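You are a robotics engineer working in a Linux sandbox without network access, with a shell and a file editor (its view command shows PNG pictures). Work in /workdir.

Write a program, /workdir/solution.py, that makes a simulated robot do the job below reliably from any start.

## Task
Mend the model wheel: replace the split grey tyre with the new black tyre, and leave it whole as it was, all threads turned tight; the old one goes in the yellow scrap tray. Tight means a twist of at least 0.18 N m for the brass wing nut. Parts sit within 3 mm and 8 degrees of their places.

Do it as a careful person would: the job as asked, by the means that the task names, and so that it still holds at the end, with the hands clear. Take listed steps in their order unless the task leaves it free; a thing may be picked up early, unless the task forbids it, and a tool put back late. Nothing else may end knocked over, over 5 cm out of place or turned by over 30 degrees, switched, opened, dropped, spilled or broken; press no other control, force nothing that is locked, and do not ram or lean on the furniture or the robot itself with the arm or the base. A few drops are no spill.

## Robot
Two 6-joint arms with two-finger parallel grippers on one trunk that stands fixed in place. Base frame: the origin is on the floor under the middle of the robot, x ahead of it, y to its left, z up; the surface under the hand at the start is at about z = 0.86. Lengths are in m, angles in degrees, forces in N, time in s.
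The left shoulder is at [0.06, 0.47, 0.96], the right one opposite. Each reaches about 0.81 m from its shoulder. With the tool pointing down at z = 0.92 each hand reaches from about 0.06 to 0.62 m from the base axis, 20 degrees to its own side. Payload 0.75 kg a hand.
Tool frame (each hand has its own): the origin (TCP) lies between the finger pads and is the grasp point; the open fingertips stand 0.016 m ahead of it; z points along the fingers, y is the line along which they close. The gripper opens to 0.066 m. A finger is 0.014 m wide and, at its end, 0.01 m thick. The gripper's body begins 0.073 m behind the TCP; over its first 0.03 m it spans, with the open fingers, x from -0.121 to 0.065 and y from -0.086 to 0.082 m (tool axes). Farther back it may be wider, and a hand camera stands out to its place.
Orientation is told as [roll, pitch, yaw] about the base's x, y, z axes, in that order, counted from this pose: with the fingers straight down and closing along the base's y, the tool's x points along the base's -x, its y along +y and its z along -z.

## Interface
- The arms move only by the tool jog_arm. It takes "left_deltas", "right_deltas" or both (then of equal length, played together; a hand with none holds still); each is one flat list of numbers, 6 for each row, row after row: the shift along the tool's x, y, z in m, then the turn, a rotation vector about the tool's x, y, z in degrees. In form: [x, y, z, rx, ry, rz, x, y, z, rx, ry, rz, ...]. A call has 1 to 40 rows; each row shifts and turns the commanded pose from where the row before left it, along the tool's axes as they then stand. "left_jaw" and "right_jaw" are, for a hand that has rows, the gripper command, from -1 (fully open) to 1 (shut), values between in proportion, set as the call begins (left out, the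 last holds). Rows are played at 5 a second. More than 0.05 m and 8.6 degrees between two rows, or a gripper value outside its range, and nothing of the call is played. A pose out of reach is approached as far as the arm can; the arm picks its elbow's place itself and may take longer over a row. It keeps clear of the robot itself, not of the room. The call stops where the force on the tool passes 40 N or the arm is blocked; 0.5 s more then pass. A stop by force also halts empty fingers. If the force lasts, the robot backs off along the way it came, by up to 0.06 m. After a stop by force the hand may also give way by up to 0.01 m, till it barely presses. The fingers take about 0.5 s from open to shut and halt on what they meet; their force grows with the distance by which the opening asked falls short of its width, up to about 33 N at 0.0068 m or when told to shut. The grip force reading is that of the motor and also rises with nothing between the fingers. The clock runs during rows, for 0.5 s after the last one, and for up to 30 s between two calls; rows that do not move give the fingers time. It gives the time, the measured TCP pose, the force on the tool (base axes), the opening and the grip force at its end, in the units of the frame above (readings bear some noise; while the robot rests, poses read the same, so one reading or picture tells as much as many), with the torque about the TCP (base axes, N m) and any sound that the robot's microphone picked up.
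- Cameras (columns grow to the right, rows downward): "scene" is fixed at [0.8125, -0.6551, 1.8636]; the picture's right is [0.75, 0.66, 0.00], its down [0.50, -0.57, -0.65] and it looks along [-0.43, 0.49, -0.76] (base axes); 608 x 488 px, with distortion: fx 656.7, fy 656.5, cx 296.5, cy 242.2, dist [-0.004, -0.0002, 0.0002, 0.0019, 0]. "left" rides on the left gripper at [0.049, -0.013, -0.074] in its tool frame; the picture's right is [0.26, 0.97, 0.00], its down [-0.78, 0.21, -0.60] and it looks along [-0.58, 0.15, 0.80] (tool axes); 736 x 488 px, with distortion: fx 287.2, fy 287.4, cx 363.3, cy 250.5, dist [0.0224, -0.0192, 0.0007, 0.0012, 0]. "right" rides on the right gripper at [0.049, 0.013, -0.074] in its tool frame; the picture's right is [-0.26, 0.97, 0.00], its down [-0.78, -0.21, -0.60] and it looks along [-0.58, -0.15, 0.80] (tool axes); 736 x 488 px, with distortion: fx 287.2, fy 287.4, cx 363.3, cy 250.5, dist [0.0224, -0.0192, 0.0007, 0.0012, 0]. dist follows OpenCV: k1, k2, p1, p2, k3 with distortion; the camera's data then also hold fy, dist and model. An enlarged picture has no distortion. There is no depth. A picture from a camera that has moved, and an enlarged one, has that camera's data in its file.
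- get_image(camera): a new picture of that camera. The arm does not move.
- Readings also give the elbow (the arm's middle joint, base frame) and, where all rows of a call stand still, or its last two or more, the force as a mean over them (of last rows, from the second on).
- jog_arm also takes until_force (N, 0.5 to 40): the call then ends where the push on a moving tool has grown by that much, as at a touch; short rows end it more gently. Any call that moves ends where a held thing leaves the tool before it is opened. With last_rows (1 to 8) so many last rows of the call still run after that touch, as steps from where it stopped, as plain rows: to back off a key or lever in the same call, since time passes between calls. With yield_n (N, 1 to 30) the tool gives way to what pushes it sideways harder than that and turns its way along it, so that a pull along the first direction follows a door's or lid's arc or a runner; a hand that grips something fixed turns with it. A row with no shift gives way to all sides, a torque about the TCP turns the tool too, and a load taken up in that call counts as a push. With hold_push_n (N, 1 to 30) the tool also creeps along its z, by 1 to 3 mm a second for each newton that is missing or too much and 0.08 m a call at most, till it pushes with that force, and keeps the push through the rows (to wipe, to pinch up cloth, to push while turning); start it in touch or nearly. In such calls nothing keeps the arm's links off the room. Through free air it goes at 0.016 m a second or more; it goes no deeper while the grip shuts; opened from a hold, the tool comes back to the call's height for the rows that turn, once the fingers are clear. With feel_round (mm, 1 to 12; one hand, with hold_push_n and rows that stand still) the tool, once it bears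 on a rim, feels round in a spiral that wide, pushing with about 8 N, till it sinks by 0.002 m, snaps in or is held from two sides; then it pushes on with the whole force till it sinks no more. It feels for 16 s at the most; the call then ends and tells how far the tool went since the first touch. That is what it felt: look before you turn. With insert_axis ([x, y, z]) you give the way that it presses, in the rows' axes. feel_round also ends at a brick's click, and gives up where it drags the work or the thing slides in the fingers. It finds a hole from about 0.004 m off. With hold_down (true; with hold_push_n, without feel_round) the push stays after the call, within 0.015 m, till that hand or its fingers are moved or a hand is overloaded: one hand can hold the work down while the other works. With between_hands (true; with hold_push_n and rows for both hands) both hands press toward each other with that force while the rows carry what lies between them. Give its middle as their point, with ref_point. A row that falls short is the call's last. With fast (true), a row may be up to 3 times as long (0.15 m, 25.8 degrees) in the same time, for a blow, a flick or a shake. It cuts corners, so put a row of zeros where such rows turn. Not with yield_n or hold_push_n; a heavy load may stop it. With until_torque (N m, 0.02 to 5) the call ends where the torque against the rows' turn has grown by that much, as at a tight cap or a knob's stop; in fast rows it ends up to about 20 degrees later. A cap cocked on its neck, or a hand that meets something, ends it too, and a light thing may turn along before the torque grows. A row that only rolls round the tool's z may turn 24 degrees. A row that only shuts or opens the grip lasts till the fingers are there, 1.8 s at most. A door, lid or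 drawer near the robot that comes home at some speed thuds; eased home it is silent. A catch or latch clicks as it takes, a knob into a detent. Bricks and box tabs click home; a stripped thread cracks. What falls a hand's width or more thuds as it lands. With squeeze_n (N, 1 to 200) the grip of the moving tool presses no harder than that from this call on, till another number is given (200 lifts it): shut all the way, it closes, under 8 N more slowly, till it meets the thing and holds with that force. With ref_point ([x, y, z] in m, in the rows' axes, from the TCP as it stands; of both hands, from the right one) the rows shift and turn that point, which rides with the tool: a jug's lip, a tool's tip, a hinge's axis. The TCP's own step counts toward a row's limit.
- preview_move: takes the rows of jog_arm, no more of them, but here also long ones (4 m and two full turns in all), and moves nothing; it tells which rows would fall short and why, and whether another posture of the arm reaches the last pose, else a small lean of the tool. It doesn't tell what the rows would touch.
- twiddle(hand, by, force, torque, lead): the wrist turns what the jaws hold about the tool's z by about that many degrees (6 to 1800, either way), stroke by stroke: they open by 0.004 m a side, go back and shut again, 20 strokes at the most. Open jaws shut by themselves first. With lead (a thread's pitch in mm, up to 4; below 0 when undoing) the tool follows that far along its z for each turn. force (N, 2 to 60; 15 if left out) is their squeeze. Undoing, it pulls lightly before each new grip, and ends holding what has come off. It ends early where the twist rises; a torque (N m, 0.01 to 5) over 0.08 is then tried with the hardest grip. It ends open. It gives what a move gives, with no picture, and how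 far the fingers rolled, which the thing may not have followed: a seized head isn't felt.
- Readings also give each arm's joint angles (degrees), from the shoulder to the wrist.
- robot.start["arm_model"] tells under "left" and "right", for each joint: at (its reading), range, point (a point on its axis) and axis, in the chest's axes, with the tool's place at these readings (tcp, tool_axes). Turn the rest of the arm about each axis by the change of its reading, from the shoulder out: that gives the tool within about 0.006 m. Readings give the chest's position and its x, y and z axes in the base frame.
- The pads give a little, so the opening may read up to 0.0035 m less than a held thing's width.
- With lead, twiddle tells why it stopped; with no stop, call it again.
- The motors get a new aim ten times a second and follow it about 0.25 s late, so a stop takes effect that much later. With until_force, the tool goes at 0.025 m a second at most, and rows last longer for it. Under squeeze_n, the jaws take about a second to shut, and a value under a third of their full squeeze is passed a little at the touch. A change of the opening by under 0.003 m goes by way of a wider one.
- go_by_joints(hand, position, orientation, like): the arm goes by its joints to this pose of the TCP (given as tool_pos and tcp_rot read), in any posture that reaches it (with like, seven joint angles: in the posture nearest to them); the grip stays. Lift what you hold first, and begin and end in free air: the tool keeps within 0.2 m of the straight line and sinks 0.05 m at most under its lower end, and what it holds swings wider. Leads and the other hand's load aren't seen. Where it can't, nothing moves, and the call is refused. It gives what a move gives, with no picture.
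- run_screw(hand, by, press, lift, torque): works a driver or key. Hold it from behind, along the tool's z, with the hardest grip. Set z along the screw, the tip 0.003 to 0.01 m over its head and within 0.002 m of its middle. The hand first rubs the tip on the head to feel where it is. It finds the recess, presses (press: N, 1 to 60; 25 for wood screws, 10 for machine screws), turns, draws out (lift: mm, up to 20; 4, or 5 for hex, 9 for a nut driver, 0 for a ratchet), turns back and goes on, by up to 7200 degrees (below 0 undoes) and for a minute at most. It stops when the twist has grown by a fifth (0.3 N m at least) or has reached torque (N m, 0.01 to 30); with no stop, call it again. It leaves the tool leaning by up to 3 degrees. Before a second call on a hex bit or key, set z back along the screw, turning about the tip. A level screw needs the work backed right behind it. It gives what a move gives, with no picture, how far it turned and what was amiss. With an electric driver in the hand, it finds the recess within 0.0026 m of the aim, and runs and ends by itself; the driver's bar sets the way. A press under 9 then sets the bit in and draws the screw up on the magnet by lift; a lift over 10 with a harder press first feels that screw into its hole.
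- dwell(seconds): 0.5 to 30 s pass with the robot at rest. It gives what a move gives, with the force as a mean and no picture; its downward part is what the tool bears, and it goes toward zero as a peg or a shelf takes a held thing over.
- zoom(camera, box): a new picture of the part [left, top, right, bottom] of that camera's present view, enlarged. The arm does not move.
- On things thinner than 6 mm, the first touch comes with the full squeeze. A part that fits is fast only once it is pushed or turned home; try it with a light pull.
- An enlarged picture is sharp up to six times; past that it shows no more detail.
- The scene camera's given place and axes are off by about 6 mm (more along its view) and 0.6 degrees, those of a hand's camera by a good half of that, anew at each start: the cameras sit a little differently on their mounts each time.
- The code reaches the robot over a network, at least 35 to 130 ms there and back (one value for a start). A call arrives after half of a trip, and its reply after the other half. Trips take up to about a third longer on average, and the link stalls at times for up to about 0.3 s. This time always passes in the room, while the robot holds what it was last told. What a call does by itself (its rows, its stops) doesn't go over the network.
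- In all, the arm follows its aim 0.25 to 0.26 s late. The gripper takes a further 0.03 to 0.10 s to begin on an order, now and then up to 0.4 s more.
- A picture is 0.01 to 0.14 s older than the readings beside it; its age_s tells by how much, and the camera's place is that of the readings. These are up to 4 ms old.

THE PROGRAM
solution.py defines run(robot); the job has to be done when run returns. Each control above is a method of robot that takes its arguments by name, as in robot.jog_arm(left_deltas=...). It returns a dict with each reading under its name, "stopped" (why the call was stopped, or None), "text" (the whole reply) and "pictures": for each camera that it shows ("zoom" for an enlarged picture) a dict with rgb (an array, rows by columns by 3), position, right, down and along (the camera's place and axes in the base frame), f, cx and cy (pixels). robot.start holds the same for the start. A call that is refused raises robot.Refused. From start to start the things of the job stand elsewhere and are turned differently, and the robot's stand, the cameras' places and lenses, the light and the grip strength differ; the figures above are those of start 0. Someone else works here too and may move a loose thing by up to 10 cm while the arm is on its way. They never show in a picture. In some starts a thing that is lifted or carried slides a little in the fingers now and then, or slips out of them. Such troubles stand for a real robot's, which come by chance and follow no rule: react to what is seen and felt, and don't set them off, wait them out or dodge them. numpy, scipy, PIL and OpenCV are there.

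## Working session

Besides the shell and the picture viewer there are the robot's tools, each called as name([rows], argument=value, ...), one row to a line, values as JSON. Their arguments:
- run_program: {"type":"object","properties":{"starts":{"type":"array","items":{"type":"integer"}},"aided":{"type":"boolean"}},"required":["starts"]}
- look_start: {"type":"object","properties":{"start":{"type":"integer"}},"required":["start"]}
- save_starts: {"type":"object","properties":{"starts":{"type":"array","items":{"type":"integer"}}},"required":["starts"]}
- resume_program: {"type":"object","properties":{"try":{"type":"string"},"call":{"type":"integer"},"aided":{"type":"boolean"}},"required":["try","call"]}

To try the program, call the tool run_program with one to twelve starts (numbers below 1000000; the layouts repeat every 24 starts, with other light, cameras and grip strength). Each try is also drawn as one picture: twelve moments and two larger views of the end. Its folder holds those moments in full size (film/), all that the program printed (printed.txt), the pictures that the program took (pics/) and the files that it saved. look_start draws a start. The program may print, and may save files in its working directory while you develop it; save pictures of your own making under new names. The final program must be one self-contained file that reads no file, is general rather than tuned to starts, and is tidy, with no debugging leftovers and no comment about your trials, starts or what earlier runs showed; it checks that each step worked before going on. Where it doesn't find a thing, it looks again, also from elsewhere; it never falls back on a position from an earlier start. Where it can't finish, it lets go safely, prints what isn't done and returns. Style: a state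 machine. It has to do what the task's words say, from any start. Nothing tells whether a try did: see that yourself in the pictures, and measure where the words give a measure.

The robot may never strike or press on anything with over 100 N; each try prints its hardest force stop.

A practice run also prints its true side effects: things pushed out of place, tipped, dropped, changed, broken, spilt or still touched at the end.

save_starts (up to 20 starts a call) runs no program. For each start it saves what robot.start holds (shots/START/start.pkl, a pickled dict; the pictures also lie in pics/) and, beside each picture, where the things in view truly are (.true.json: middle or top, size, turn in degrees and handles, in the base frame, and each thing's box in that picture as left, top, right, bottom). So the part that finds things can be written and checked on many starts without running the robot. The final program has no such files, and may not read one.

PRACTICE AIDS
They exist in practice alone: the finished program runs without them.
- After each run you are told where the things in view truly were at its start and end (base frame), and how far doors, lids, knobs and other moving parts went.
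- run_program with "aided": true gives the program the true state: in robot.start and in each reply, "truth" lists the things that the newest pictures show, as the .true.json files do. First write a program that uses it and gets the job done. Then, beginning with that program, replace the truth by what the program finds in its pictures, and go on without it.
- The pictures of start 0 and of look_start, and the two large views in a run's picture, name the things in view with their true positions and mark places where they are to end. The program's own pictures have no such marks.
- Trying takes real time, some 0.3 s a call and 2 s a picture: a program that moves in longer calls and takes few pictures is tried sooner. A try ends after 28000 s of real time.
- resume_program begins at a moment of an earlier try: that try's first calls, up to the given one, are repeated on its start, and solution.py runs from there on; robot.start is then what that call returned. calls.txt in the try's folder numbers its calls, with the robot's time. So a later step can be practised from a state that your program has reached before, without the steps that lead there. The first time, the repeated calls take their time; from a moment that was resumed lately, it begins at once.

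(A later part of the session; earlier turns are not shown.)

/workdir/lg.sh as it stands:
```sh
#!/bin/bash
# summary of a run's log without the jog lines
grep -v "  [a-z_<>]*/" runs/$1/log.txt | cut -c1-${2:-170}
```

run_program(starts=[54,55,56,57,58,59,60,61,62,63,64,65], aided=false)

```text
start 54: the program ran to its end; ended at 1446 s after 1137 calls; force stops 0; side effects: cw rim tipped; cw rim was pushed out of place; picture: runs/041_start54/film.png
truly, at the start (base frame, m): new black tyre middle [0.353, -0.015, 0.872], turned -162.0 degrees; red bead ring middle [0.4, 0.08, 0.922], turned -90.0 degrees; brass wing nut middle [0.4, 0.08, 0.935], turned -90.0 degrees; split grey tyre middle [0.4, 0.08, 0.906], turned -90.0 degrees; yellow scrap tray top [0.36, 0.198, 0.864], turned -77.0 degrees; yellow scrap tray middle [0.36, 0.198, 0.872], turned -77.0 degrees; failed grey print with shifted layers middle [0.556, -0.019, 0.867], turned 164.0 degrees; right catch of the spare battery middle [0.596, 0.1, 0.919], slid to -0.0 (shut 0.0, open 0.003); battery charger plug middle [0.65, 0.298, 0.96], turned 0.0 degrees; spare drill battery middle [0.63, 0.1, 0.918], turned 0.0 degrees; battery charger cord middle [0.625, 0.24, 0.874]; battery charger middle [0.63, 0.08, 0.884], turned 0.0 degrees; wooden backing block middle [0.65, -0.14, 0.879], turned 94.0 degrees
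truly, at the end (base frame, m): new black tyre middle [0.353, -0.015, 0.872], turned -162.0 degrees; red bead ring middle [0.517, 0.065, 0.864], turned 98.0 degrees; brass wing nut middle [0.483, 0.15, 0.868], turned 133.0 degrees; split grey tyre middle [0.359, 0.198, 0.876], turned -127.0 degrees; yellow scrap tray top [0.36, 0.199, 0.864], turned -77.0 degrees; yellow scrap tray middle [0.36, 0.199, 0.872], turned -77.0 degrees; white USB test lamp middle [0.597, -0.369, 0.864], turned 105.0 degrees; battery charger plug middle [0.65, 0.298, 0.96], turned 0.0 degrees; silver wheel rim middle [0.476, 0.119, 0.876], turned -135.0 degrees; battery charger cord middle [0.625, 0.24, 0.874]
truly, parts that move: right catch of the spare battery slides from 0 (shut) to 3 (open) mm: -0 at the start, -0 to -0 on the way, -0 at the end
Mishap: the bead ring is not well in the hand
Mishap: stopped in row 6 (left hand): the held thing left the tool; the commanded pose is now the measured one
Mishap: the grey tyre is not as it should be
Mishap: the rim is not as it should be
Mishap: the rim is not to be found
Mishap: the rim is not to be found
Mishap: the rim is not to be found
Mishap: the rim is not to be found
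Mishap: the rim is not to be found
Mishap: the rim is not to be found
Mishap: the rim is not to be found
Mishap: the rim is not to be found
Mishap: the rim is not to be found
Not done: "fit tyre" and the steps after it; the rim is not to be found

start 55: the program ran to its end; ended at 806 s after 721 calls; force stops 0; side effects: none; picture: runs/041_start55/film.png
truly, at the start (base frame, m): new black tyre middle [0.346, 0.041, 0.872], turned -160.0 degrees; red bead ring middle [0.45, 0.08, 0.922], turned -90.0 degrees; brass wing nut middle [0.45, 0.08, 0.935], turned -90.0 degrees; split grey tyre middle [0.45, 0.08, 0.906], turned -90.0 degrees; yellow scrap tray top [0.428, 0.236, 0.864], turned -115.0 degrees; yellow scrap tray middle [0.428, 0.236, 0.872], turned -115.0 degrees; failed grey print with shifted layers middle [0.606, -0.019, 0.867], turned 164.0 degrees; battery charger plug middle [0.7, 0.298, 0.96], turned 0.0 degrees; right catch of the spare battery middle [0.646, 0.1, 0.919], slid to -0.0 (shut 0.0, open 0.003); battery charger cord middle [0.675, 0.24, 0.874]; spare drill battery middle [0.68, 0.1, 0.918], turned 0.0 degrees
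truly, at the end (base frame, m): new black tyre middle [0.45, 0.08, 0.906], turned -152.0 degrees; red bead ring middle [0.45, 0.081, 0.922], turned -68.0 degrees; brass wing nut middle [0.45, 0.08, 0.934], turned -130.0 degrees; split grey tyre middle [0.428, 0.237, 0.876], turned -43.0 degrees; yellow scrap tray top [0.428, 0.236, 0.864], turned -115.0 degrees; yellow scrap tray middle [0.428, 0.236, 0.872], turned -115.0 degrees; white USB test lamp middle [0.647, -0.369, 0.864], turned 105.0 degrees
truly, parts that move: right catch of the spare battery slides from 0 (shut) to 3 (open) mm: -0 at the start, -0 to -0 on the way, -0 at the end
Done: the new tyre is on, the wing nut is tight and the old tyre is in the tray.

start 56: the program ran to its end; ended at 909 s after 811 calls; force stops 0; side effects: none; picture: runs/041_start56/film.png
truly, at the start (base frame, m): new black tyre middle [0.376, -0.134, 0.872], turned 82.0 degrees; red bead ring middle [0.45, -0.12, 0.922], turned -90.0 degrees; brass wing nut middle [0.45, -0.12, 0.935], turned -90.0 degrees; split grey tyre middle [0.45, -0.12, 0.906], turned -90.0 degrees; yellow scrap tray top [0.466, 0.066, 0.864], turned -89.0 degrees; yellow scrap tray middle [0.466, 0.066, 0.872], turned -89.0 degrees; failed grey print with shifted layers middle [0.606, -0.219, 0.867], turned 164.0 degrees; right catch of the spare battery middle [0.646, -0.1, 0.919], slid to -0.0 (shut 0.0, open 0.003); spare drill battery middle [0.68, -0.1, 0.918], turned 0.0 degrees; battery charger middle [0.68, -0.12, 0.884], turned 0.0 degrees; battery charger plug middle [0.7, 0.098, 0.96], turned 0.0 degrees
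truly, at the end (base frame, m): new black tyre middle [0.45, -0.12, 0.906], turned 90.0 degrees; red bead ring middle [0.45, -0.119, 0.922], turned -61.0 degrees; brass wing nut middle [0.45, -0.12, 0.934], turned -33.0 degrees; split grey tyre middle [0.467, 0.067, 0.876], turned -2.0 degrees; yellow scrap tray top [0.466, 0.066, 0.864], turned -89.0 degrees; white USB test lamp middle [0.647, -0.569, 0.864], turned 105.0 degrees
truly, parts that move: right catch of the spare battery slides from 0 (shut) to 3 (open) mm: -0 at the start, -0 to -0 on the way, -0 at the end
Done: the new tyre is on, the wing nut is tight and the old tyre is in the tray.

start 57: the program ran to its end; ended at 2086 s after 1491 calls; force stops 0; side effects: none; picture: runs/041_start57/film.png
truly, at the start (base frame, m): new black tyre middle [0.46, -0.179, 0.872], turned -6.0 degrees; red bead ring middle [0.4, 0.03, 0.922], turned -90.0 degrees; brass wing nut middle [0.4, 0.03, 0.935], turned -90.0 degrees; split grey tyre middle [0.4, 0.03, 0.906], turned -90.0 degrees; yellow scrap tray top [0.398, 0.171, 0.864], turned -76.0 degrees; yellow scrap tray middle [0.398, 0.171, 0.872], turned -76.0 degrees; failed grey print with shifted layers middle [0.556, -0.069, 0.867], turned 164.0 degrees; right catch of the spare battery middle [0.596, 0.05, 0.919], slid to -0.0 (shut 0.0, open 0.003); spare drill battery middle [0.63, 0.05, 0.918], turned 0.0 degrees; battery charger plug middle [0.65, 0.248, 0.96], turned 0.0 degrees; battery charger cord middle [0.625, 0.19, 0.874]
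truly, at the end (base frame, m): new black tyre middle [0.207, 0.002, 0.058], turned -58.0 degrees; red bead ring middle [0.312, -0.03, 0.864], turned -76.0 degrees; brass wing nut middle [0.3, 0.06, 0.868], turned -61.0 degrees; split grey tyre middle [0.398, 0.172, 0.876], turned -40.0 degrees; yellow scrap tray top [0.398, 0.171, 0.864], turned -76.0 degrees; yellow scrap tray middle [0.398, 0.171, 0.872], turned -76.0 degrees; white USB test lamp middle [0.597, -0.419, 0.864], turned 105.0 degrees; battery charger plug middle [0.65, 0.248, 0.96], turned 0.0 degrees
truly, parts that move: right catch of the spare battery slides from 0 (shut) to 3 (open) mm: -0 at the start, -0 to -0 on the way, -0 at the end; left catch of the spare battery slides from 0 (shut) to 3 (open) mm: -0 at the start, -0 to -0 on the way, -0 at the end
Mishap: the black tyre is not as it should be
Mishap: the black tyre is not to be found
Mishap: the black tyre is not to be found
Mishap: the black tyre is not to be found
Mishap: the black tyre is not to be found
Mishap: the black tyre is not to be found
Mishap: the black tyre is not to be found
Mishap: the black tyre is not to be found
Mishap: the black tyre is not to be found
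Mishap: the black tyre is not to be found
Mishap: the black tyre is not to be found
Mishap: the black tyre is not to be found
Mishap: the black tyre is not to be found
Not done: "fit tyre" and the steps after it; the black tyre is not to be found

start 58: the program ran to its end; ended at 794 s after 695 calls; force stops 0; side effects: none; picture: runs/041_start58/film.png
truly, at the start (base frame, m): new black tyre middle [0.336, -0.115, 0.872], turned -154.0 degrees; red bead ring middle [0.4, 0.03, 0.922], turned -90.0 degrees; brass wing nut middle [0.4, 0.03, 0.935], turned -90.0 degrees; split grey tyre middle [0.4, 0.03, 0.906], turned -90.0 degrees; yellow scrap tray top [0.403, 0.166, 0.864], turned -69.0 degrees; yellow scrap tray middle [0.403, 0.166, 0.872], turned -69.0 degrees; failed grey print with shifted layers middle [0.556, -0.069, 0.867], turned 164.0 degrees; right catch of the spare battery middle [0.596, 0.05, 0.919], slid to -0.0 (shut 0.0, open 0.003); spare drill battery middle [0.63, 0.05, 0.918], turned 0.0 degrees; battery charger middle [0.63, 0.03, 0.884], turned 0.0 degrees; battery charger plug middle [0.65, 0.248, 0.96], turned 0.0 degrees; battery charger cord middle [0.625, 0.19, 0.874]
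truly, at the end (base frame, m): new black tyre middle [0.4, 0.03, 0.906], turned -127.0 degrees; red bead ring middle [0.4, 0.031, 0.922], turned -48.0 degrees; brass wing nut middle [0.4, 0.03, 0.934], turned -135.0 degrees; split grey tyre middle [0.404, 0.168, 0.876], turned -39.0 degrees; yellow scrap tray top [0.403, 0.166, 0.864], turned -69.0 degrees; yellow scrap tray middle [0.403, 0.166, 0.872], turned -69.0 degrees; white USB test lamp middle [0.597, -0.419, 0.864], turned 105.0 degrees; battery charger plug middle [0.65, 0.248, 0.96], turned 0.0 degrees
truly, parts that move: right catch of the spare battery slides from 0 (shut) to 3 (open) mm: -0 at the start, -0 to -0 on the way, -0 at the end
Done: the new tyre is on, the wing nut is tight and the old tyre is in the tray.

start 59: the program ran to its end; ended at 887 s after 762 calls; force stops 0; side effects: none; picture: runs/041_start59/film.png
truly, at the start (base frame, m): new black tyre middle [0.464, -0.068, 0.872], turned -61.0 degrees; red bead ring middle [0.4, 0.03, 0.922], turned -90.0 degrees; brass wing nut middle [0.4, 0.03, 0.935], turned -90.0 degrees; split grey tyre middle [0.4, 0.03, 0.906], turned -90.0 degrees; yellow scrap tray top [0.384, 0.152, 0.864], turned -112.0 degrees; yellow scrap tray middle [0.384, 0.152, 0.872], turned -112.0 degrees; right catch of the spare battery middle [0.596, 0.05, 0.919], slid to -0.0 (shut 0.0, open 0.003); battery charger plug middle [0.65, 0.248, 0.96], turned 0.0 degrees; failed grey print with shifted layers middle [0.556, -0.069, 0.867], turned 164.0 degrees; battery charger cord middle [0.625, 0.19, 0.874]; spare drill battery middle [0.63, 0.05, 0.918], turned 0.0 degrees; battery charger middle [0.63, 0.03, 0.884], turned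 0.0 degrees
truly, at the end (base frame, m): new black tyre middle [0.4, 0.03, 0.906], turned 104.0 degrees; red bead ring middle [0.399, 0.03, 0.922], turned -101.0 degrees; brass wing nut middle [0.4, 0.03, 0.934], turned -133.0 degrees; split grey tyre middle [0.385, 0.154, 0.876], turned -40.0 degrees; yellow scrap tray top [0.384, 0.152, 0.864], turned -112.0 degrees; yellow scrap tray middle [0.384, 0.152, 0.872], turned -112.0 degrees; white USB test lamp middle [0.597, -0.419, 0.864], turned 105.0 degrees; battery charger plug middle [0.65, 0.248, 0.96], turned 0.0 degrees
truly, parts that move: right catch of the spare battery slides from 0 (shut) to 3 (open) mm: -0 at the start, -0 to -0 on the way, -0 at the end
Mishap: the bead ring is not as it should be
Done: the new tyre is on, the wing nut is tight and the old tyre is in the tray.

start 60: the program ran to its end; ended at 786 s after 706 calls; force stops 0; side effects: none; picture: runs/041_start60/film.png
truly, at the start (base frame, m): new black tyre middle [0.449, 0.06, 0.872], turned 147.0 degrees; red bead ring middle [0.45, 0.13, 0.922], turned -90.0 degrees; brass wing nut middle [0.45, 0.13, 0.935], turned -90.0 degrees; split grey tyre middle [0.45, 0.13, 0.906], turned -90.0 degrees; yellow scrap tray top [0.467, 0.291, 0.864], turned -116.0 degrees; yellow scrap tray middle [0.467, 0.291, 0.872], turned -116.0 degrees; failed grey print with shifted layers middle [0.606, 0.031, 0.867], turned 164.0 degrees; right catch of the spare battery middle [0.646, 0.15, 0.919], slid to -0.0 (shut 0.0, open 0.003)
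truly, at the end (base frame, m): new black tyre middle [0.45, 0.13, 0.906], turned 174.0 degrees; red bead ring middle [0.45, 0.131, 0.922], turned -59.0 degrees; brass wing nut middle [0.45, 0.13, 0.934], turned 25.0 degrees; split grey tyre middle [0.465, 0.291, 0.876], turned -35.0 degrees; yellow scrap tray top [0.467, 0.291, 0.864], turned -116.0 degrees; yellow scrap tray middle [0.467, 0.291, 0.872], turned -116.0 degrees; white USB test lamp middle [0.647, -0.319, 0.864], turned 105.0 degrees; battery charger plug middle [0.7, 0.348, 0.96], turned 0.0 degrees
truly, parts that move: right catch of the spare battery slides from 0 (shut) to 3 (open) mm: -0 at the start, -0 to -0 on the way, -0 at the end
Done: the new tyre is on, the wing nut is tight and the old tyre is in the tray.

start 61: the program ran to its end; ended at 1008 s after 949 calls; force stops 0; side effects: none; picture: runs/041_start61/film.png
truly, at the start (base frame, m): new black tyre middle [0.42, -0.136, 0.872], turned 12.0 degrees; red bead ring middle [0.4, -0.07, 0.922], turned -90.0 degrees; brass wing nut middle [0.4, -0.07, 0.935], turned -90.0 degrees; split grey tyre middle [0.4, -0.07, 0.906], turned -90.0 degrees; yellow scrap tray top [0.45, 0.079, 0.864], turned -87.0 degrees; yellow scrap tray middle [0.45, 0.079, 0.872], turned -87.0 degrees; failed grey print with shifted layers middle [0.556, -0.169, 0.867], turned 164.0 degrees; right catch of the spare battery middle [0.596, -0.05, 0.919], slid to -0.0 (shut 0.0, open 0.003); spare drill battery middle [0.63, -0.05, 0.918], turned 0.0 degrees; battery charger plug middle [0.65, 0.148, 0.96], turned 0.0 degrees; battery charger middle [0.63, -0.07, 0.884], turned 0.0 degrees; battery charger cord middle [0.625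, 0.09, 0.874]; wooden backing block middle [0.65, -0.29, 0.879], turned 94.0 degrees
truly, at the end (base frame, m): new black tyre middle [0.4, -0.07, 0.906], turned -37.0 degrees; red bead ring middle [0.401, -0.07, 0.922], turned -55.0 degrees; brass wing nut middle [0.4, -0.07, 0.934], turned -34.0 degrees; split grey tyre middle [0.451, 0.081, 0.876], turned -73.0 degrees; yellow scrap tray top [0.45, 0.079, 0.864], turned -87.0 degrees; white USB test lamp middle [0.597, -0.519, 0.864], turned 105.0 degrees; failed grey print with shifted layers middle [0.556, -0.169, 0.867], turned 164.0 degrees; wooden backing block middle [0.65, -0.29, 0.879], turned 94.0 degrees; yellow scrap tray middle [0.45, 0.079, 0.872], turned -87.0 degrees
truly, parts that move: right catch of the spare battery slides from 0 (shut) to 3 (open) mm: -0 at the start, -0 to -0 on the way, -0 at the end
Done: the new tyre is on, the wing nut is tight and the old tyre is in the tray.

start 62: the program ran to its end; ended at 803 s after 715 calls; force stops 0; side effects: none; picture: runs/041_start62/film.png
truly, at the start (base frame, m): new black tyre middle [0.463, -0.179, 0.872], turned 118.0 degrees; red bead ring middle [0.4, 0.03, 0.922], turned -90.0 degrees; brass wing nut middle [0.4, 0.03, 0.935], turned -90.0 degrees; split grey tyre middle [0.4, 0.03, 0.906], turned -90.0 degrees; yellow scrap tray top [0.41, 0.192, 0.864], turned -75.0 degrees; yellow scrap tray middle [0.41, 0.192, 0.872], turned -75.0 degrees; right catch of the spare battery middle [0.596, 0.05, 0.919], slid to -0.0 (shut 0.0, open 0.003); battery charger plug middle [0.65, 0.248, 0.96], turned 0.0 degrees; failed grey print with shifted layers middle [0.556, -0.069, 0.867], turned 164.0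 degrees; battery charger cord middle [0.625, 0.19, 0.874]; spare drill battery middle [0.63, 0.05, 0.918], turned 0.0 degrees; battery charger middle [0.63, 0.03, 0.884], turned 0.0 degrees; left catch of the spare battery middle [0.664, 0.05, 0.919], slid to -0.0 (shut 0.0, open 0.003)
truly, at the end (base frame, m): new black tyre middle [0.4, 0.03, 0.906], turned 48.0 degrees; red bead ring middle [0.4, 0.03, 0.922], turned -68.0 degrees; brass wing nut middle [0.4, 0.03, 0.934], turned -135.0 degrees; split grey tyre middle [0.414, 0.188, 0.876], turned -34.0 degrees; yellow scrap tray top [0.411, 0.192, 0.864], turned -75.0 degrees; yellow scrap tray middle [0.411, 0.192, 0.872], turned -75.0 degrees; white USB test lamp middle [0.597, -0.419, 0.864], turned 105.0 degrees; battery charger plug middle [0.65, 0.248, 0.96], turned 0.0 degrees
truly, parts that move: right catch of the spare battery slides from 0 (shut) to 3 (open) mm: -0 at the start, -0 to -0 on the way, -0 at the end; left catch of the spare battery slides from 0 (shut) to 3 (open) mm: -0 at the start, -0 to -0 on the way, -0 at the end
Done: the new tyre is on, the wing nut is tight and the old tyre is in the tray.

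start 63: the program ran to its end; ended at 805 s after 713 calls; force stops 0; side effects: none; picture: runs/041_start63/film.png
truly, at the start (base frame, m): new black tyre middle [0.435, -0.11, 0.872], turned 102.0 degrees; red bead ring middle [0.4, 0.08, 0.922], turned -90.0 degrees; brass wing nut middle [0.4, 0.08, 0.935], turned -90.0 degrees; split grey tyre middle [0.4, 0.08, 0.906], turned -90.0 degrees; yellow scrap tray top [0.359, 0.206, 0.864], turned -79.0 degrees; yellow scrap tray middle [0.359, 0.206, 0.872], turned -79.0 degrees; failed grey print with shifted layers middle [0.556, -0.019, 0.867], turned 164.0 degrees; right catch of the spare battery middle [0.596, 0.1, 0.919], slid to -0.0 (shut 0.0, open 0.003); battery charger plug middle [0.65, 0.298, 0.96], turned 0.0 degrees; spare drill battery middle [0.63, 0.1, 0.918], turned 0.0 degrees; wooden backing block middle [0.65, -0.14, 0.879], turned 94.0 degrees; battery charger middle [0.63, 0.08, 0.884], turned 0.0 degrees; battery charger cord middle [0.625, 0.24, 0.874]
truly, at the end (base frame, m): new black tyre middle [0.4, 0.08, 0.906], turned 85.0 degrees; red bead ring middle [0.4, 0.081, 0.922], turned -63.0 degrees; brass wing nut middle [0.4, 0.08, 0.934], turned -130.0 degrees; split grey tyre middle [0.359, 0.21, 0.876], turned -50.0 degrees; yellow scrap tray top [0.359, 0.206, 0.864], turned -79.0 degrees; yellow scrap tray middle [0.359, 0.206, 0.872], turned -79.0 degrees; white USB test lamp middle [0.597, -0.369, 0.864], turned 105.0 degrees; battery charger plug middle [0.65, 0.298, 0.96], turned 0.0 degrees; battery charger cord middle [0.625, 0.24, 0.874]
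truly, parts that move: right catch of the spare battery slides from 0 (shut) to 3 (open) mm: -0 at the start, -0 to -0 on the way, -0 at the end; left catch of the spare battery slides from 0 (shut) to 3 (open) mm: -0 at the start, -0 to -0 on the way, -0 at the end
Done: the new tyre is on, the wing nut is tight and the old tyre is in the tray.

start 64: the program ran to its end; ended at 833 s after 733 calls; force stops 0; side effects: none; picture: runs/041_start64/film.png
truly, at the start (base frame, m): new black tyre middle [0.485, -0.014, 0.872], turned -83.0 degrees; red bead ring middle [0.4, 0.03, 0.922], turned -90.0 degrees; brass wing nut middle [0.4, 0.03, 0.935], turned -90.0 degrees; split grey tyre middle [0.4, 0.03, 0.906], turned -90.0 degrees; yellow scrap tray top [0.387, 0.191, 0.864], turned -66.0 degrees; yellow scrap tray middle [0.387, 0.191, 0.872], turned -66.0 degrees; failed grey print with shifted layers middle [0.556, -0.069, 0.867], turned 164.0 degrees; right catch of the spare battery middle [0.596, 0.05, 0.919], slid to -0.0 (shut 0.0, open 0.003); battery charger plug middle [0.65, 0.248, 0.96], turned 0.0 degrees; spare drill battery middle [0.63, 0.05, 0.918], turned 0.0 degrees; battery charger cord middle [0.625, 0.19, 0.874]; battery charger middle [0.63, 0.03, 0.884], turned 0.0 degrees
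truly, at the end (base frame, m): new black tyre middle [0.4, 0.03, 0.906], turned -86.0 degrees; red bead ring middle [0.4, 0.03, 0.922], turned -36.0 degrees; brass wing nut middle [0.4, 0.03, 0.934], turned -136.0 degrees; split grey tyre middle [0.386, 0.199, 0.876], turned -51.0 degrees; yellow scrap tray top [0.387, 0.191, 0.864], turned -66.0 degrees; yellow scrap tray middle [0.387, 0.191, 0.872], turned -66.0 degrees; white USB test lamp middle [0.597, -0.419, 0.864], turned 105.0 degrees; battery charger plug middle [0.65, 0.248, 0.96], turned 0.0 degrees
truly, parts that move: right catch of the spare battery slides from 0 (shut) to 3 (open) mm: -0 at the start, -0 to -0 on the way, -0 at the end; left catch of the spare battery slides from 0 (shut) to 3 (open) mm: -0 at the start, -0 to -0 on the way, -0 at the end
Mishap: the bead ring is not as it should be
Done: the new tyre is on, the wing nut is tight and the old tyre is in the tray.

start 65: the program ran to its end; ended at 1008 s after 874 calls; force stops 0; side effects: none; picture: runs/041_start65/film.png
truly, at the start (base frame, m): new black tyre middle [0.329, -0.082, 0.872], turned 108.0 degrees; red bead ring middle [0.4, -0.07, 0.922], turned -90.0 degrees; brass wing nut middle [0.4, -0.07, 0.935], turned -90.0 degrees; split grey tyre middle [0.4, -0.07, 0.906], turned -90.0 degrees; yellow scrap tray top [0.46, 0.095, 0.864], turned -68.0 degrees; yellow scrap tray middle [0.46, 0.095, 0.872], turned -68.0 degrees; failed grey print with shifted layers middle [0.556, -0.169, 0.867], turned 164.0 degrees; right catch of the spare battery middle [0.596, -0.05, 0.919], slid to -0.0 (shut 0.0, open 0.003); spare drill battery middle [0.63, -0.05, 0.918], turned 0.0 degrees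; battery charger plug middle [0.65, 0.148, 0.96], turned 0.0 degrees; battery charger middle [0.63, -0.07, 0.884], turned 0.0 degrees; battery charger cord middle [0.625, 0.09, 0.874]; wooden backing block middle [0.65, -0.29, 0.879], turned 94.0 degrees
truly, at the end (base frame, m): new black tyre middle [0.4, -0.07, 0.906], turned 136.0 degrees; red bead ring middle [0.4, -0.07, 0.922], turned -66.0 degrees; brass wing nut middle [0.4, -0.07, 0.934], turned 152.0 degrees; split grey tyre middle [0.463, 0.093, 0.876], turned -23.0 degrees; yellow scrap tray top [0.46, 0.095, 0.864], turned -68.0 degrees; white USB test lamp middle [0.597, -0.519, 0.864], turned 105.0 degrees; failed grey print with shifted layers middle [0.556, -0.169, 0.867], turned 164.0 degrees; yellow scrap tray middle [0.46, 0.095, 0.872], turned -68.0 degrees; wooden backing block middle [0.65, -0.29, 0.879], turned 94.0 degrees
truly, parts that move: right catch of the spare battery slides from 0 (shut) to 3 (open) mm: -0 at the start, -0 to -0 on the way, -0 at the end
Done: the new tyre is on, the wing nut is tight and the old tyre is in the tray.
```

```bash
cd /workdir; ./lg.sh 041_start54 150 | awk '/heights/{p=1} p' | head -90
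```

```text
#161 heights [924.2 925.6 925.7 926.6 927.3 928.  928.1 928.8 929.4 930.1 930.8 930.7 931.4 932.  931.8 931.6] None
#169 SEE27 undo_nut red bead ring [ -0.3   0.4 918.8] tilt 2.5 yaw -0 m=0.34 
#175 spot [0.078 0.072 0.05 ] 0.054 0.0527 0.1115
#179 SEE28 in_hand brass wing nut [ 81.9  70.  904.1] tilt 3.4 yaw 130 m=0.75 
#179 held wing nut [-0.6  0.2 16.8] [-1.5  0.1] 12.8
#191 let go wing nut tilt 1.4995
#193 SEE29 spot brass wing nut [ 79.8  70.9 859.6] tilt 2.2 yaw 129 m=0.72 
#193 == remove_nut call 193 t=260 real=398
#193 == remove_ring call 193 t=260 real=398
#196 grasp bead ring left square_grasps roll 3.8 lean [-0. -0.] cost 3.5
#202 SEE30 spot red bead ring [ -0.1   0.4 918.3] tilt 0.1 yaw -0 m=0.74 
#202 grasp bead ring left square_grasps roll 3.8 lean [-0. -0.] cost 3.4
#236 MISHAP the bead ring is not well in the hand
#240 spot [0.072 0.144 0.05 ] 0.0559 0.0964 0.1171
#243 MISHAP stopped in row 6 (left hand): the held thing left the tool; the commanded pose is now the measured one
#245 == remove_ring call 245 t=303 real=471
#249 SEE31 search red bead ring [ 10.7  74.8 876.3] tilt 72.8 yaw 16 m=0.03 
#253 SEE32 search red bead ring [ 38.9   3.7 952. ] tilt 73.0 yaw 74 m=0.11 
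#257 SEE33 search red bead ring [116.5 -14.4 860.5] tilt 1.4 yaw -0 m=0.73 
#257 == scrap_tyre call 257 t=316 real=497
#260 grasp grey tyre left square_grasps roll 3.8 lean [-0. -0.] cost 0.1904
#264 SEE34 spot grey tyre [-13.4   7.7 890.4] tilt 2.0 yaw 0 m=0.12 
#264 SEE35 search grey tyre [-14.7   9.9 896.2] tilt 16.3 yaw -31 m=0.10 
#264 MISHAP the grey tyre is not as it should be
#267 == scrap_tyre call 267 t=327 real=513
#270 SEE36 search grey tyre [-15.5   8.6 900.8] tilt 24.6 yaw 15 m=0.15 
#274 SEE37 search grey tyre [-47.8 -76.5 877.5] tilt 90.8 yaw -136 m=0.19 
#276 SEE38 search grey tyre [265.3 -63.  879.8] tilt 72.1 yaw -0 m=0.08 
#278 SEE39 search grey tyre [133.9  27.7 877.5] tilt 90.1 yaw -165 m=0.11 
#280 SEE40 search grey tyre [281.5 240.4 875. ] tilt 40.2 yaw 134 m=0.07 
#284 SEE41 search grey tyre [-46.1 -96.2 861.4] tilt 1.0 yaw 0 m=0.63 
#285 SEE42 search grey tyre [ 91.7  35.3 878.9] tilt 90.0 yaw 47 m=0.55 
#288 grasp grey tyre left square_grasps roll -3.5 lean [ 8.  -0.5] cost 86.5
#293 SEE43 spot grey tyre [ 91.   37.2 877. ] tilt 89.9 yaw 47 m=0.45 
#293 grasp grey tyre left square_grasps roll -3.6 lean [ 8.  -0.5] cost 86.6
#324 SEE44 in_hand grey tyre [ 90.4  36.5 906.7] tilt 88.9 yaw 47 m=0.47 
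#324 held grey tyre [11.7  0.1 13.4] [-57.   -0.3] 90.3
#328 spot [0.122 0.132 0.05 ] 0.0571 0.0492 0.208
#332 SEE45 in_hand grey tyre [127.2 131.4 925.5] tilt 31.4 yaw 31 m=0.52 
#332 held grey tyre [11.7  0.1 13.5] [-57.   -0.3] 90.4
#348 let go grey tyre tilt 36.4
#353 SEE46 search grey tyre [106.2 158.7 865.9] tilt 23.9 yaw -107 m=0.28 
#357 SEE47 search grey tyre [-14.    9.5 900.3] tilt 21.8 yaw -16 m=0.14 
#361 SEE48 search grey tyre [102.5 158.7 861.8] tilt 0.6 yaw -1 m=0.56 
#364 grasp grey tyre left square_grasps roll -2.2 lean [-0. -0.] cost 0.7036
#369 SEE49 spot grey tyre [103.5 159.7 861.3] tilt 0.3 yaw -1 m=0.54 
#369 grasp grey tyre left square_grasps roll -2.3 lean [-0. -0.] cost 0.386
#392 SEE50 in_hand grey tyre [103.  160.3 886.8] tilt 1.3 yaw -3 m=0.60 
#392 held grey tyre [ 1.   0.  22.6] [-1.9  0. ] 153.8
#398 tray [-41.1 119.6 860. ] 15.0 0.8199 None
#402 SEE51 in_hand grey tyre [-39.4 117.1 898.9] tilt 4.6 yaw -17 m=0.59 
#402 held grey tyre [ 1.1  0.  22.5] [-2. -0.] 154.9
#415 let go grey tyre tilt 1.8243
#417 SEE52 spot grey tyre [-40.3 117.9 864.8] tilt 0.5 yaw -17 m=0.57 
#417 == scrap_tyre call 417 t=477 real=738
#417 == fit_tyre call 417 t=477 real=738
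#422 SEE53 spot rim [ -0.1  -3.7 895.6] tilt 0.5 yaw 0 m=0.09 
#422 SEE54 search rim [ -3.7 -27.3 889.5] tilt 96.5 yaw 179 m=0.11 
#422 MISHAP the rim is not as it should be
#424 == fit_tyre call 424 t=485 real=751
#428 SEE55 search rim [ -6.  -10.1 894.3] tilt 70.0 yaw 0 m=0.10 
#432 SEE56 search rim [ -91.5 -353.5  873.3] tilt 55.1 yaw 122 m=0.08 
#434 SEE57 search rim [361.2  64.5 872.6] tilt 24.0 yaw 76 m=0.07 
#436 SEE58 search rim [-136.7 -182.5  875.2] tilt 45.1 yaw 31 m=0.06 
#438 SEE59 search rim [ -35.1 -287.7  865.3] tilt 52.9 yaw 136 m=0.13 
#442 SEE60 search rim [ -94.  -255.9  863.9] tilt 12.0 yaw -164 m=0.07 
#443 SEE61 search rim [-25.   22.7 869.2] tilt 40.2 yaw -166 m=0.10 
#444 SEE62 search rim [  -2.2 -130.2  868.7] tilt 38.7 yaw -135 m=0.12 
#445 SEE63 search rim [-21.1 -93.3 867.5] tilt 91.0 yaw 124 m=0.03 
#449 SEE64 search rim [-17.7  34.1 856. ] tilt 91.4 yaw -180 m=0.14 
#453 SEE65 search rim [   2.1 -186.   868.6] tilt 57.0 yaw -0 m=0.02 
#457 SEE66 search rim [-41.8 -76.7 859.9] tilt 2.4 yaw -0 m=0.14 
#461 SEE67 search rim [-13.4 -15.4 894.1] tilt 92.5 yaw 92 m=0.04 
#465 SEE68 search rim [-110.9   54.1  865.6] tilt 73.5 yaw 149 m=0.05 
#467 SEE69 search rim [210.8 225.  861. ] tilt 88.9 yaw 47 m=0.12 
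#469 SEE70 search rim [137.1 -93.9 863.7] tilt 21.9 yaw -87 m=0.18 
#471 SEE71 search rim [-12.3  16.9 872. ] tilt 57.0 yaw 179 m=0.16 
#475 SEE72 search rim [ 16.1  17.5 899. ] tilt 91.3 yaw 15 m=0.04 
#479 SEE73 search rim [-191.3  -31.1  864.9] tilt 38.1 yaw -90 m=0.01 
#481 SEE74 search rim [ -98.2 -272.2  868.5] tilt 71.6 yaw -107 m=0.02 
#483 SEE75 search rim [-84.3  42.5 866.8] tilt 89.4 yaw 172 m=0.08 
#485 SEE76 search rim [-30.5 201.7 873.6] tilt 39.4 yaw 180 m=0.04 
#489 SEE77 search rim [-56.7 111.4 868.4] tilt 72.2 yaw -88 m=0.18 
#493 SEE78 search rim [-55.  130.6 868. ] tilt 54.0 yaw -149 m=0.19 
#497 SEE79 search rim [-30.  113.9 859.4] tilt 71.6 yaw 118 m=0.14 
#501 SEE80 search rim [-47.4 134.8 867.8] tilt 70.7 yaw -165 m=0.19 
#501 MISHAP the rim is not to be found
#503 == fit_tyre call 503 t=579 real=897
#507 SEE81 search rim [ -5.9 -10.  894.6] tilt 69.9 yaw 0 m=0.07 
#511 SEE82 search rim [ -87.2 -352.3  873.4] tilt 54.9 yaw 122 m=0.07 
```

```bash
cd /workdir && ./lg.sh 041_start57 150 | awk '/heights/{p=1} p' | head -60
```

```text
#146 heights [923.7 926.3 926.8 927.  927.9 929.3 929.7 929.3 930.2 930.3 930.9] None
#155 SEE22 undo_nut red bead ring [  0.5  -0.  921.7] tilt 3.1 yaw -0 m=0.33 
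#168 SEE23 see_nut brass wing nut [  0.2  -0.2 931.3] tilt 1.6 yaw 56 m=0.73 
#168 == undo_nut call 168 t=212 real=315
#177 SEE24 see_nut brass wing nut [  0.    0.1 932.1] tilt 2.4 yaw 55 m=0.73 
#187 heights [931.3 932.1] None
#193 SEE25 undo_nut red bead ring [  0.4  -0.3 917.7] tilt 0.5 yaw 0 m=0.38 
#201 spot [-0.1    0.032  0.05 ] 0.064 0.0976 0.2246
#205 SEE26 in_hand brass wing nut [-98.4  31.8 909.3] tilt 5.1 yaw 120 m=0.79 
#205 held wing nut [ 0.8  0.1 13.7] [-0.6 -0.3] 0.3424
#219 let go wing nut tilt 0.8107
#221 SEE27 spot brass wing nut [-99.1  30.4 858.4] tilt 1.9 yaw 120 m=0.69 
#221 == remove_nut call 221 t=270 real=401
#221 == remove_ring call 221 t=270 real=401
#224 grasp bead ring left square_grasps roll 7.8 lean [-0. -0.] cost 3.7
#230 SEE28 spot red bead ring [  0.4  -0.5 918.1] tilt 0.1 yaw -0 m=0.67 
#230 grasp bead ring left square_grasps roll 7.8 lean [-0. -0.] cost 3.8
#261 spot [-0.088 -0.058  0.05 ] 0.0564 0.0154 0.2225
#265 SEE29 in_hand red bead ring [-84.8 -61.4 894.1] tilt 3.3 yaw -20 m=0.82 
#265 held bead ring [-0.9  0.  20.6] [-0.198 -0.184] 137.1
#280 let go bead ring tilt 1.1723
#282 SEE30 spot red bead ring [-87.9 -59.5 859.7] tilt 0.5 yaw -21 m=0.84 
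#282 == remove_ring call 282 t=324 real=487
#282 == scrap_tyre call 282 t=324 real=487
#285 grasp grey tyre left square_grasps roll -7.2 lean [-0. -0.] cost 0.3617
#291 SEE31 spot grey tyre [  0.1  -0.4 894. ] tilt 0.4 yaw 0 m=0.48 
#291 grasp grey tyre left square_grasps roll -7.2 lean [-0. -0.] cost 0.7517
#334 SEE32 in_hand grey tyre [ -0.9   1.3 945.5] tilt 1.8 yaw -4 m=0.59 
#334 held grey tyre [-0.  -0.1 19.3] [-0.499  0.309] 124.2
#340 tray [ -1.  141.7 860. ] 15.0 0.9784 None
#344 SEE33 in_hand grey tyre [  3.1 139.3 901.8] tilt 5.2 yaw 16 m=0.58 
#344 held grey tyre [ 0.  -0.1 19.2] [-0.7  0.3] 122.8
#358 let go grey tyre tilt 0.5657
#360 SEE34 spot grey tyre [ -1.  142.6 864.6] tilt 0.4 yaw 15 m=0.55 
#360 == scrap_tyre call 360 t=391 real=584
#360 == fit_tyre call 360 t=391 real=584
#365 SEE35 spot rim [  0.2  -0.1 889.7] tilt 0.4 yaw 0 m=0.68 
#368 grasp black tyre right square_grasps roll 24.4 lean [-0. -0.] cost 68.6
#377 SEE36 calibrate black tyre [  61.  -202.8  853.7] tilt 1.5 yaw -2 m=0.62 
#381 SEE37 calibrate black tyre [  59.3 -201.9  859.6] tilt 0.5 yaw -2 m=0.65 
#385 SEE38 calibrate black tyre [  60.7 -205.3  859.4] tilt 0.7 yaw -2 m=0.62 
#389 SEE39 calibrate black tyre [  60.5 -205.3  859.8] tilt 0.4 yaw -2 m=0.67 
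#389 cal [ 0.1 -0.4  1.  -0.9 -1.  -0.8] [ 1.  -0.7  1.   2.8  1.9 -6.4] [-0.197 -0.439 -0.046] 0.6277
#389 SEE40 set_true black tyre [  60.8 -205.4  859.9] tilt 0.4 yaw -2 m=0.60 
#389 SEE41 set_true black tyre [  60.8 -205.4  859.9] tilt 0.4 yaw -2 m=0.65 
#389 SEE42 set_true black tyre [  60.8 -205.4  859.9] tilt 0.4 yaw -2 m=0.60 
#389 SEE43 set_true black tyre [  60.8 -205.4  859.9] tilt 0.4 yaw -2 m=0.66 
#395 SEE44 spot black tyre [  60.6 -205.7  859.8] tilt 0.5 yaw -2 m=0.65 
#395 grasp black tyre right square_grasps roll 24.4 lean [-0. -0.] cost 14.5
#420 spot [-0.134 -0.024  0.05 ] 0.0368 0.0634 0.208
#424 SEE45 in_hand black tyre [-135.2  -19.5  900.8] tilt 4.5 yaw -59 m=0.63 
#424 held black tyre [ 0.1 -0.  19.8] [-0.6 -0.7] -114.4
#438 let go black tyre tilt 0.4895
#440 SEE46 spot black tyre [-143.1  -12.6  861.6] tilt 2.4 yaw -59 m=0.03 
#440 SEE47 search black tyre [-132.1   -1.6  876.2] tilt 75.4 yaw 59 m=0.23 
#440 MISHAP the black tyre is not as it should be
#443 == fit_tyre call 443 t=487 real=704
#449 SEE48 search black tyre [-169.9   -1.9  888.9] tilt 76.9 yaw 89 m=0.05 
#453 SEE49 search black tyre [-13.4  12.8 909.3] tilt 25.4 yaw 14 m=0.14 
#457 SEE50 search black tyre [ -33.2 -122.9  878.9] tilt 71.8 yaw 90 m=0.09 
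```

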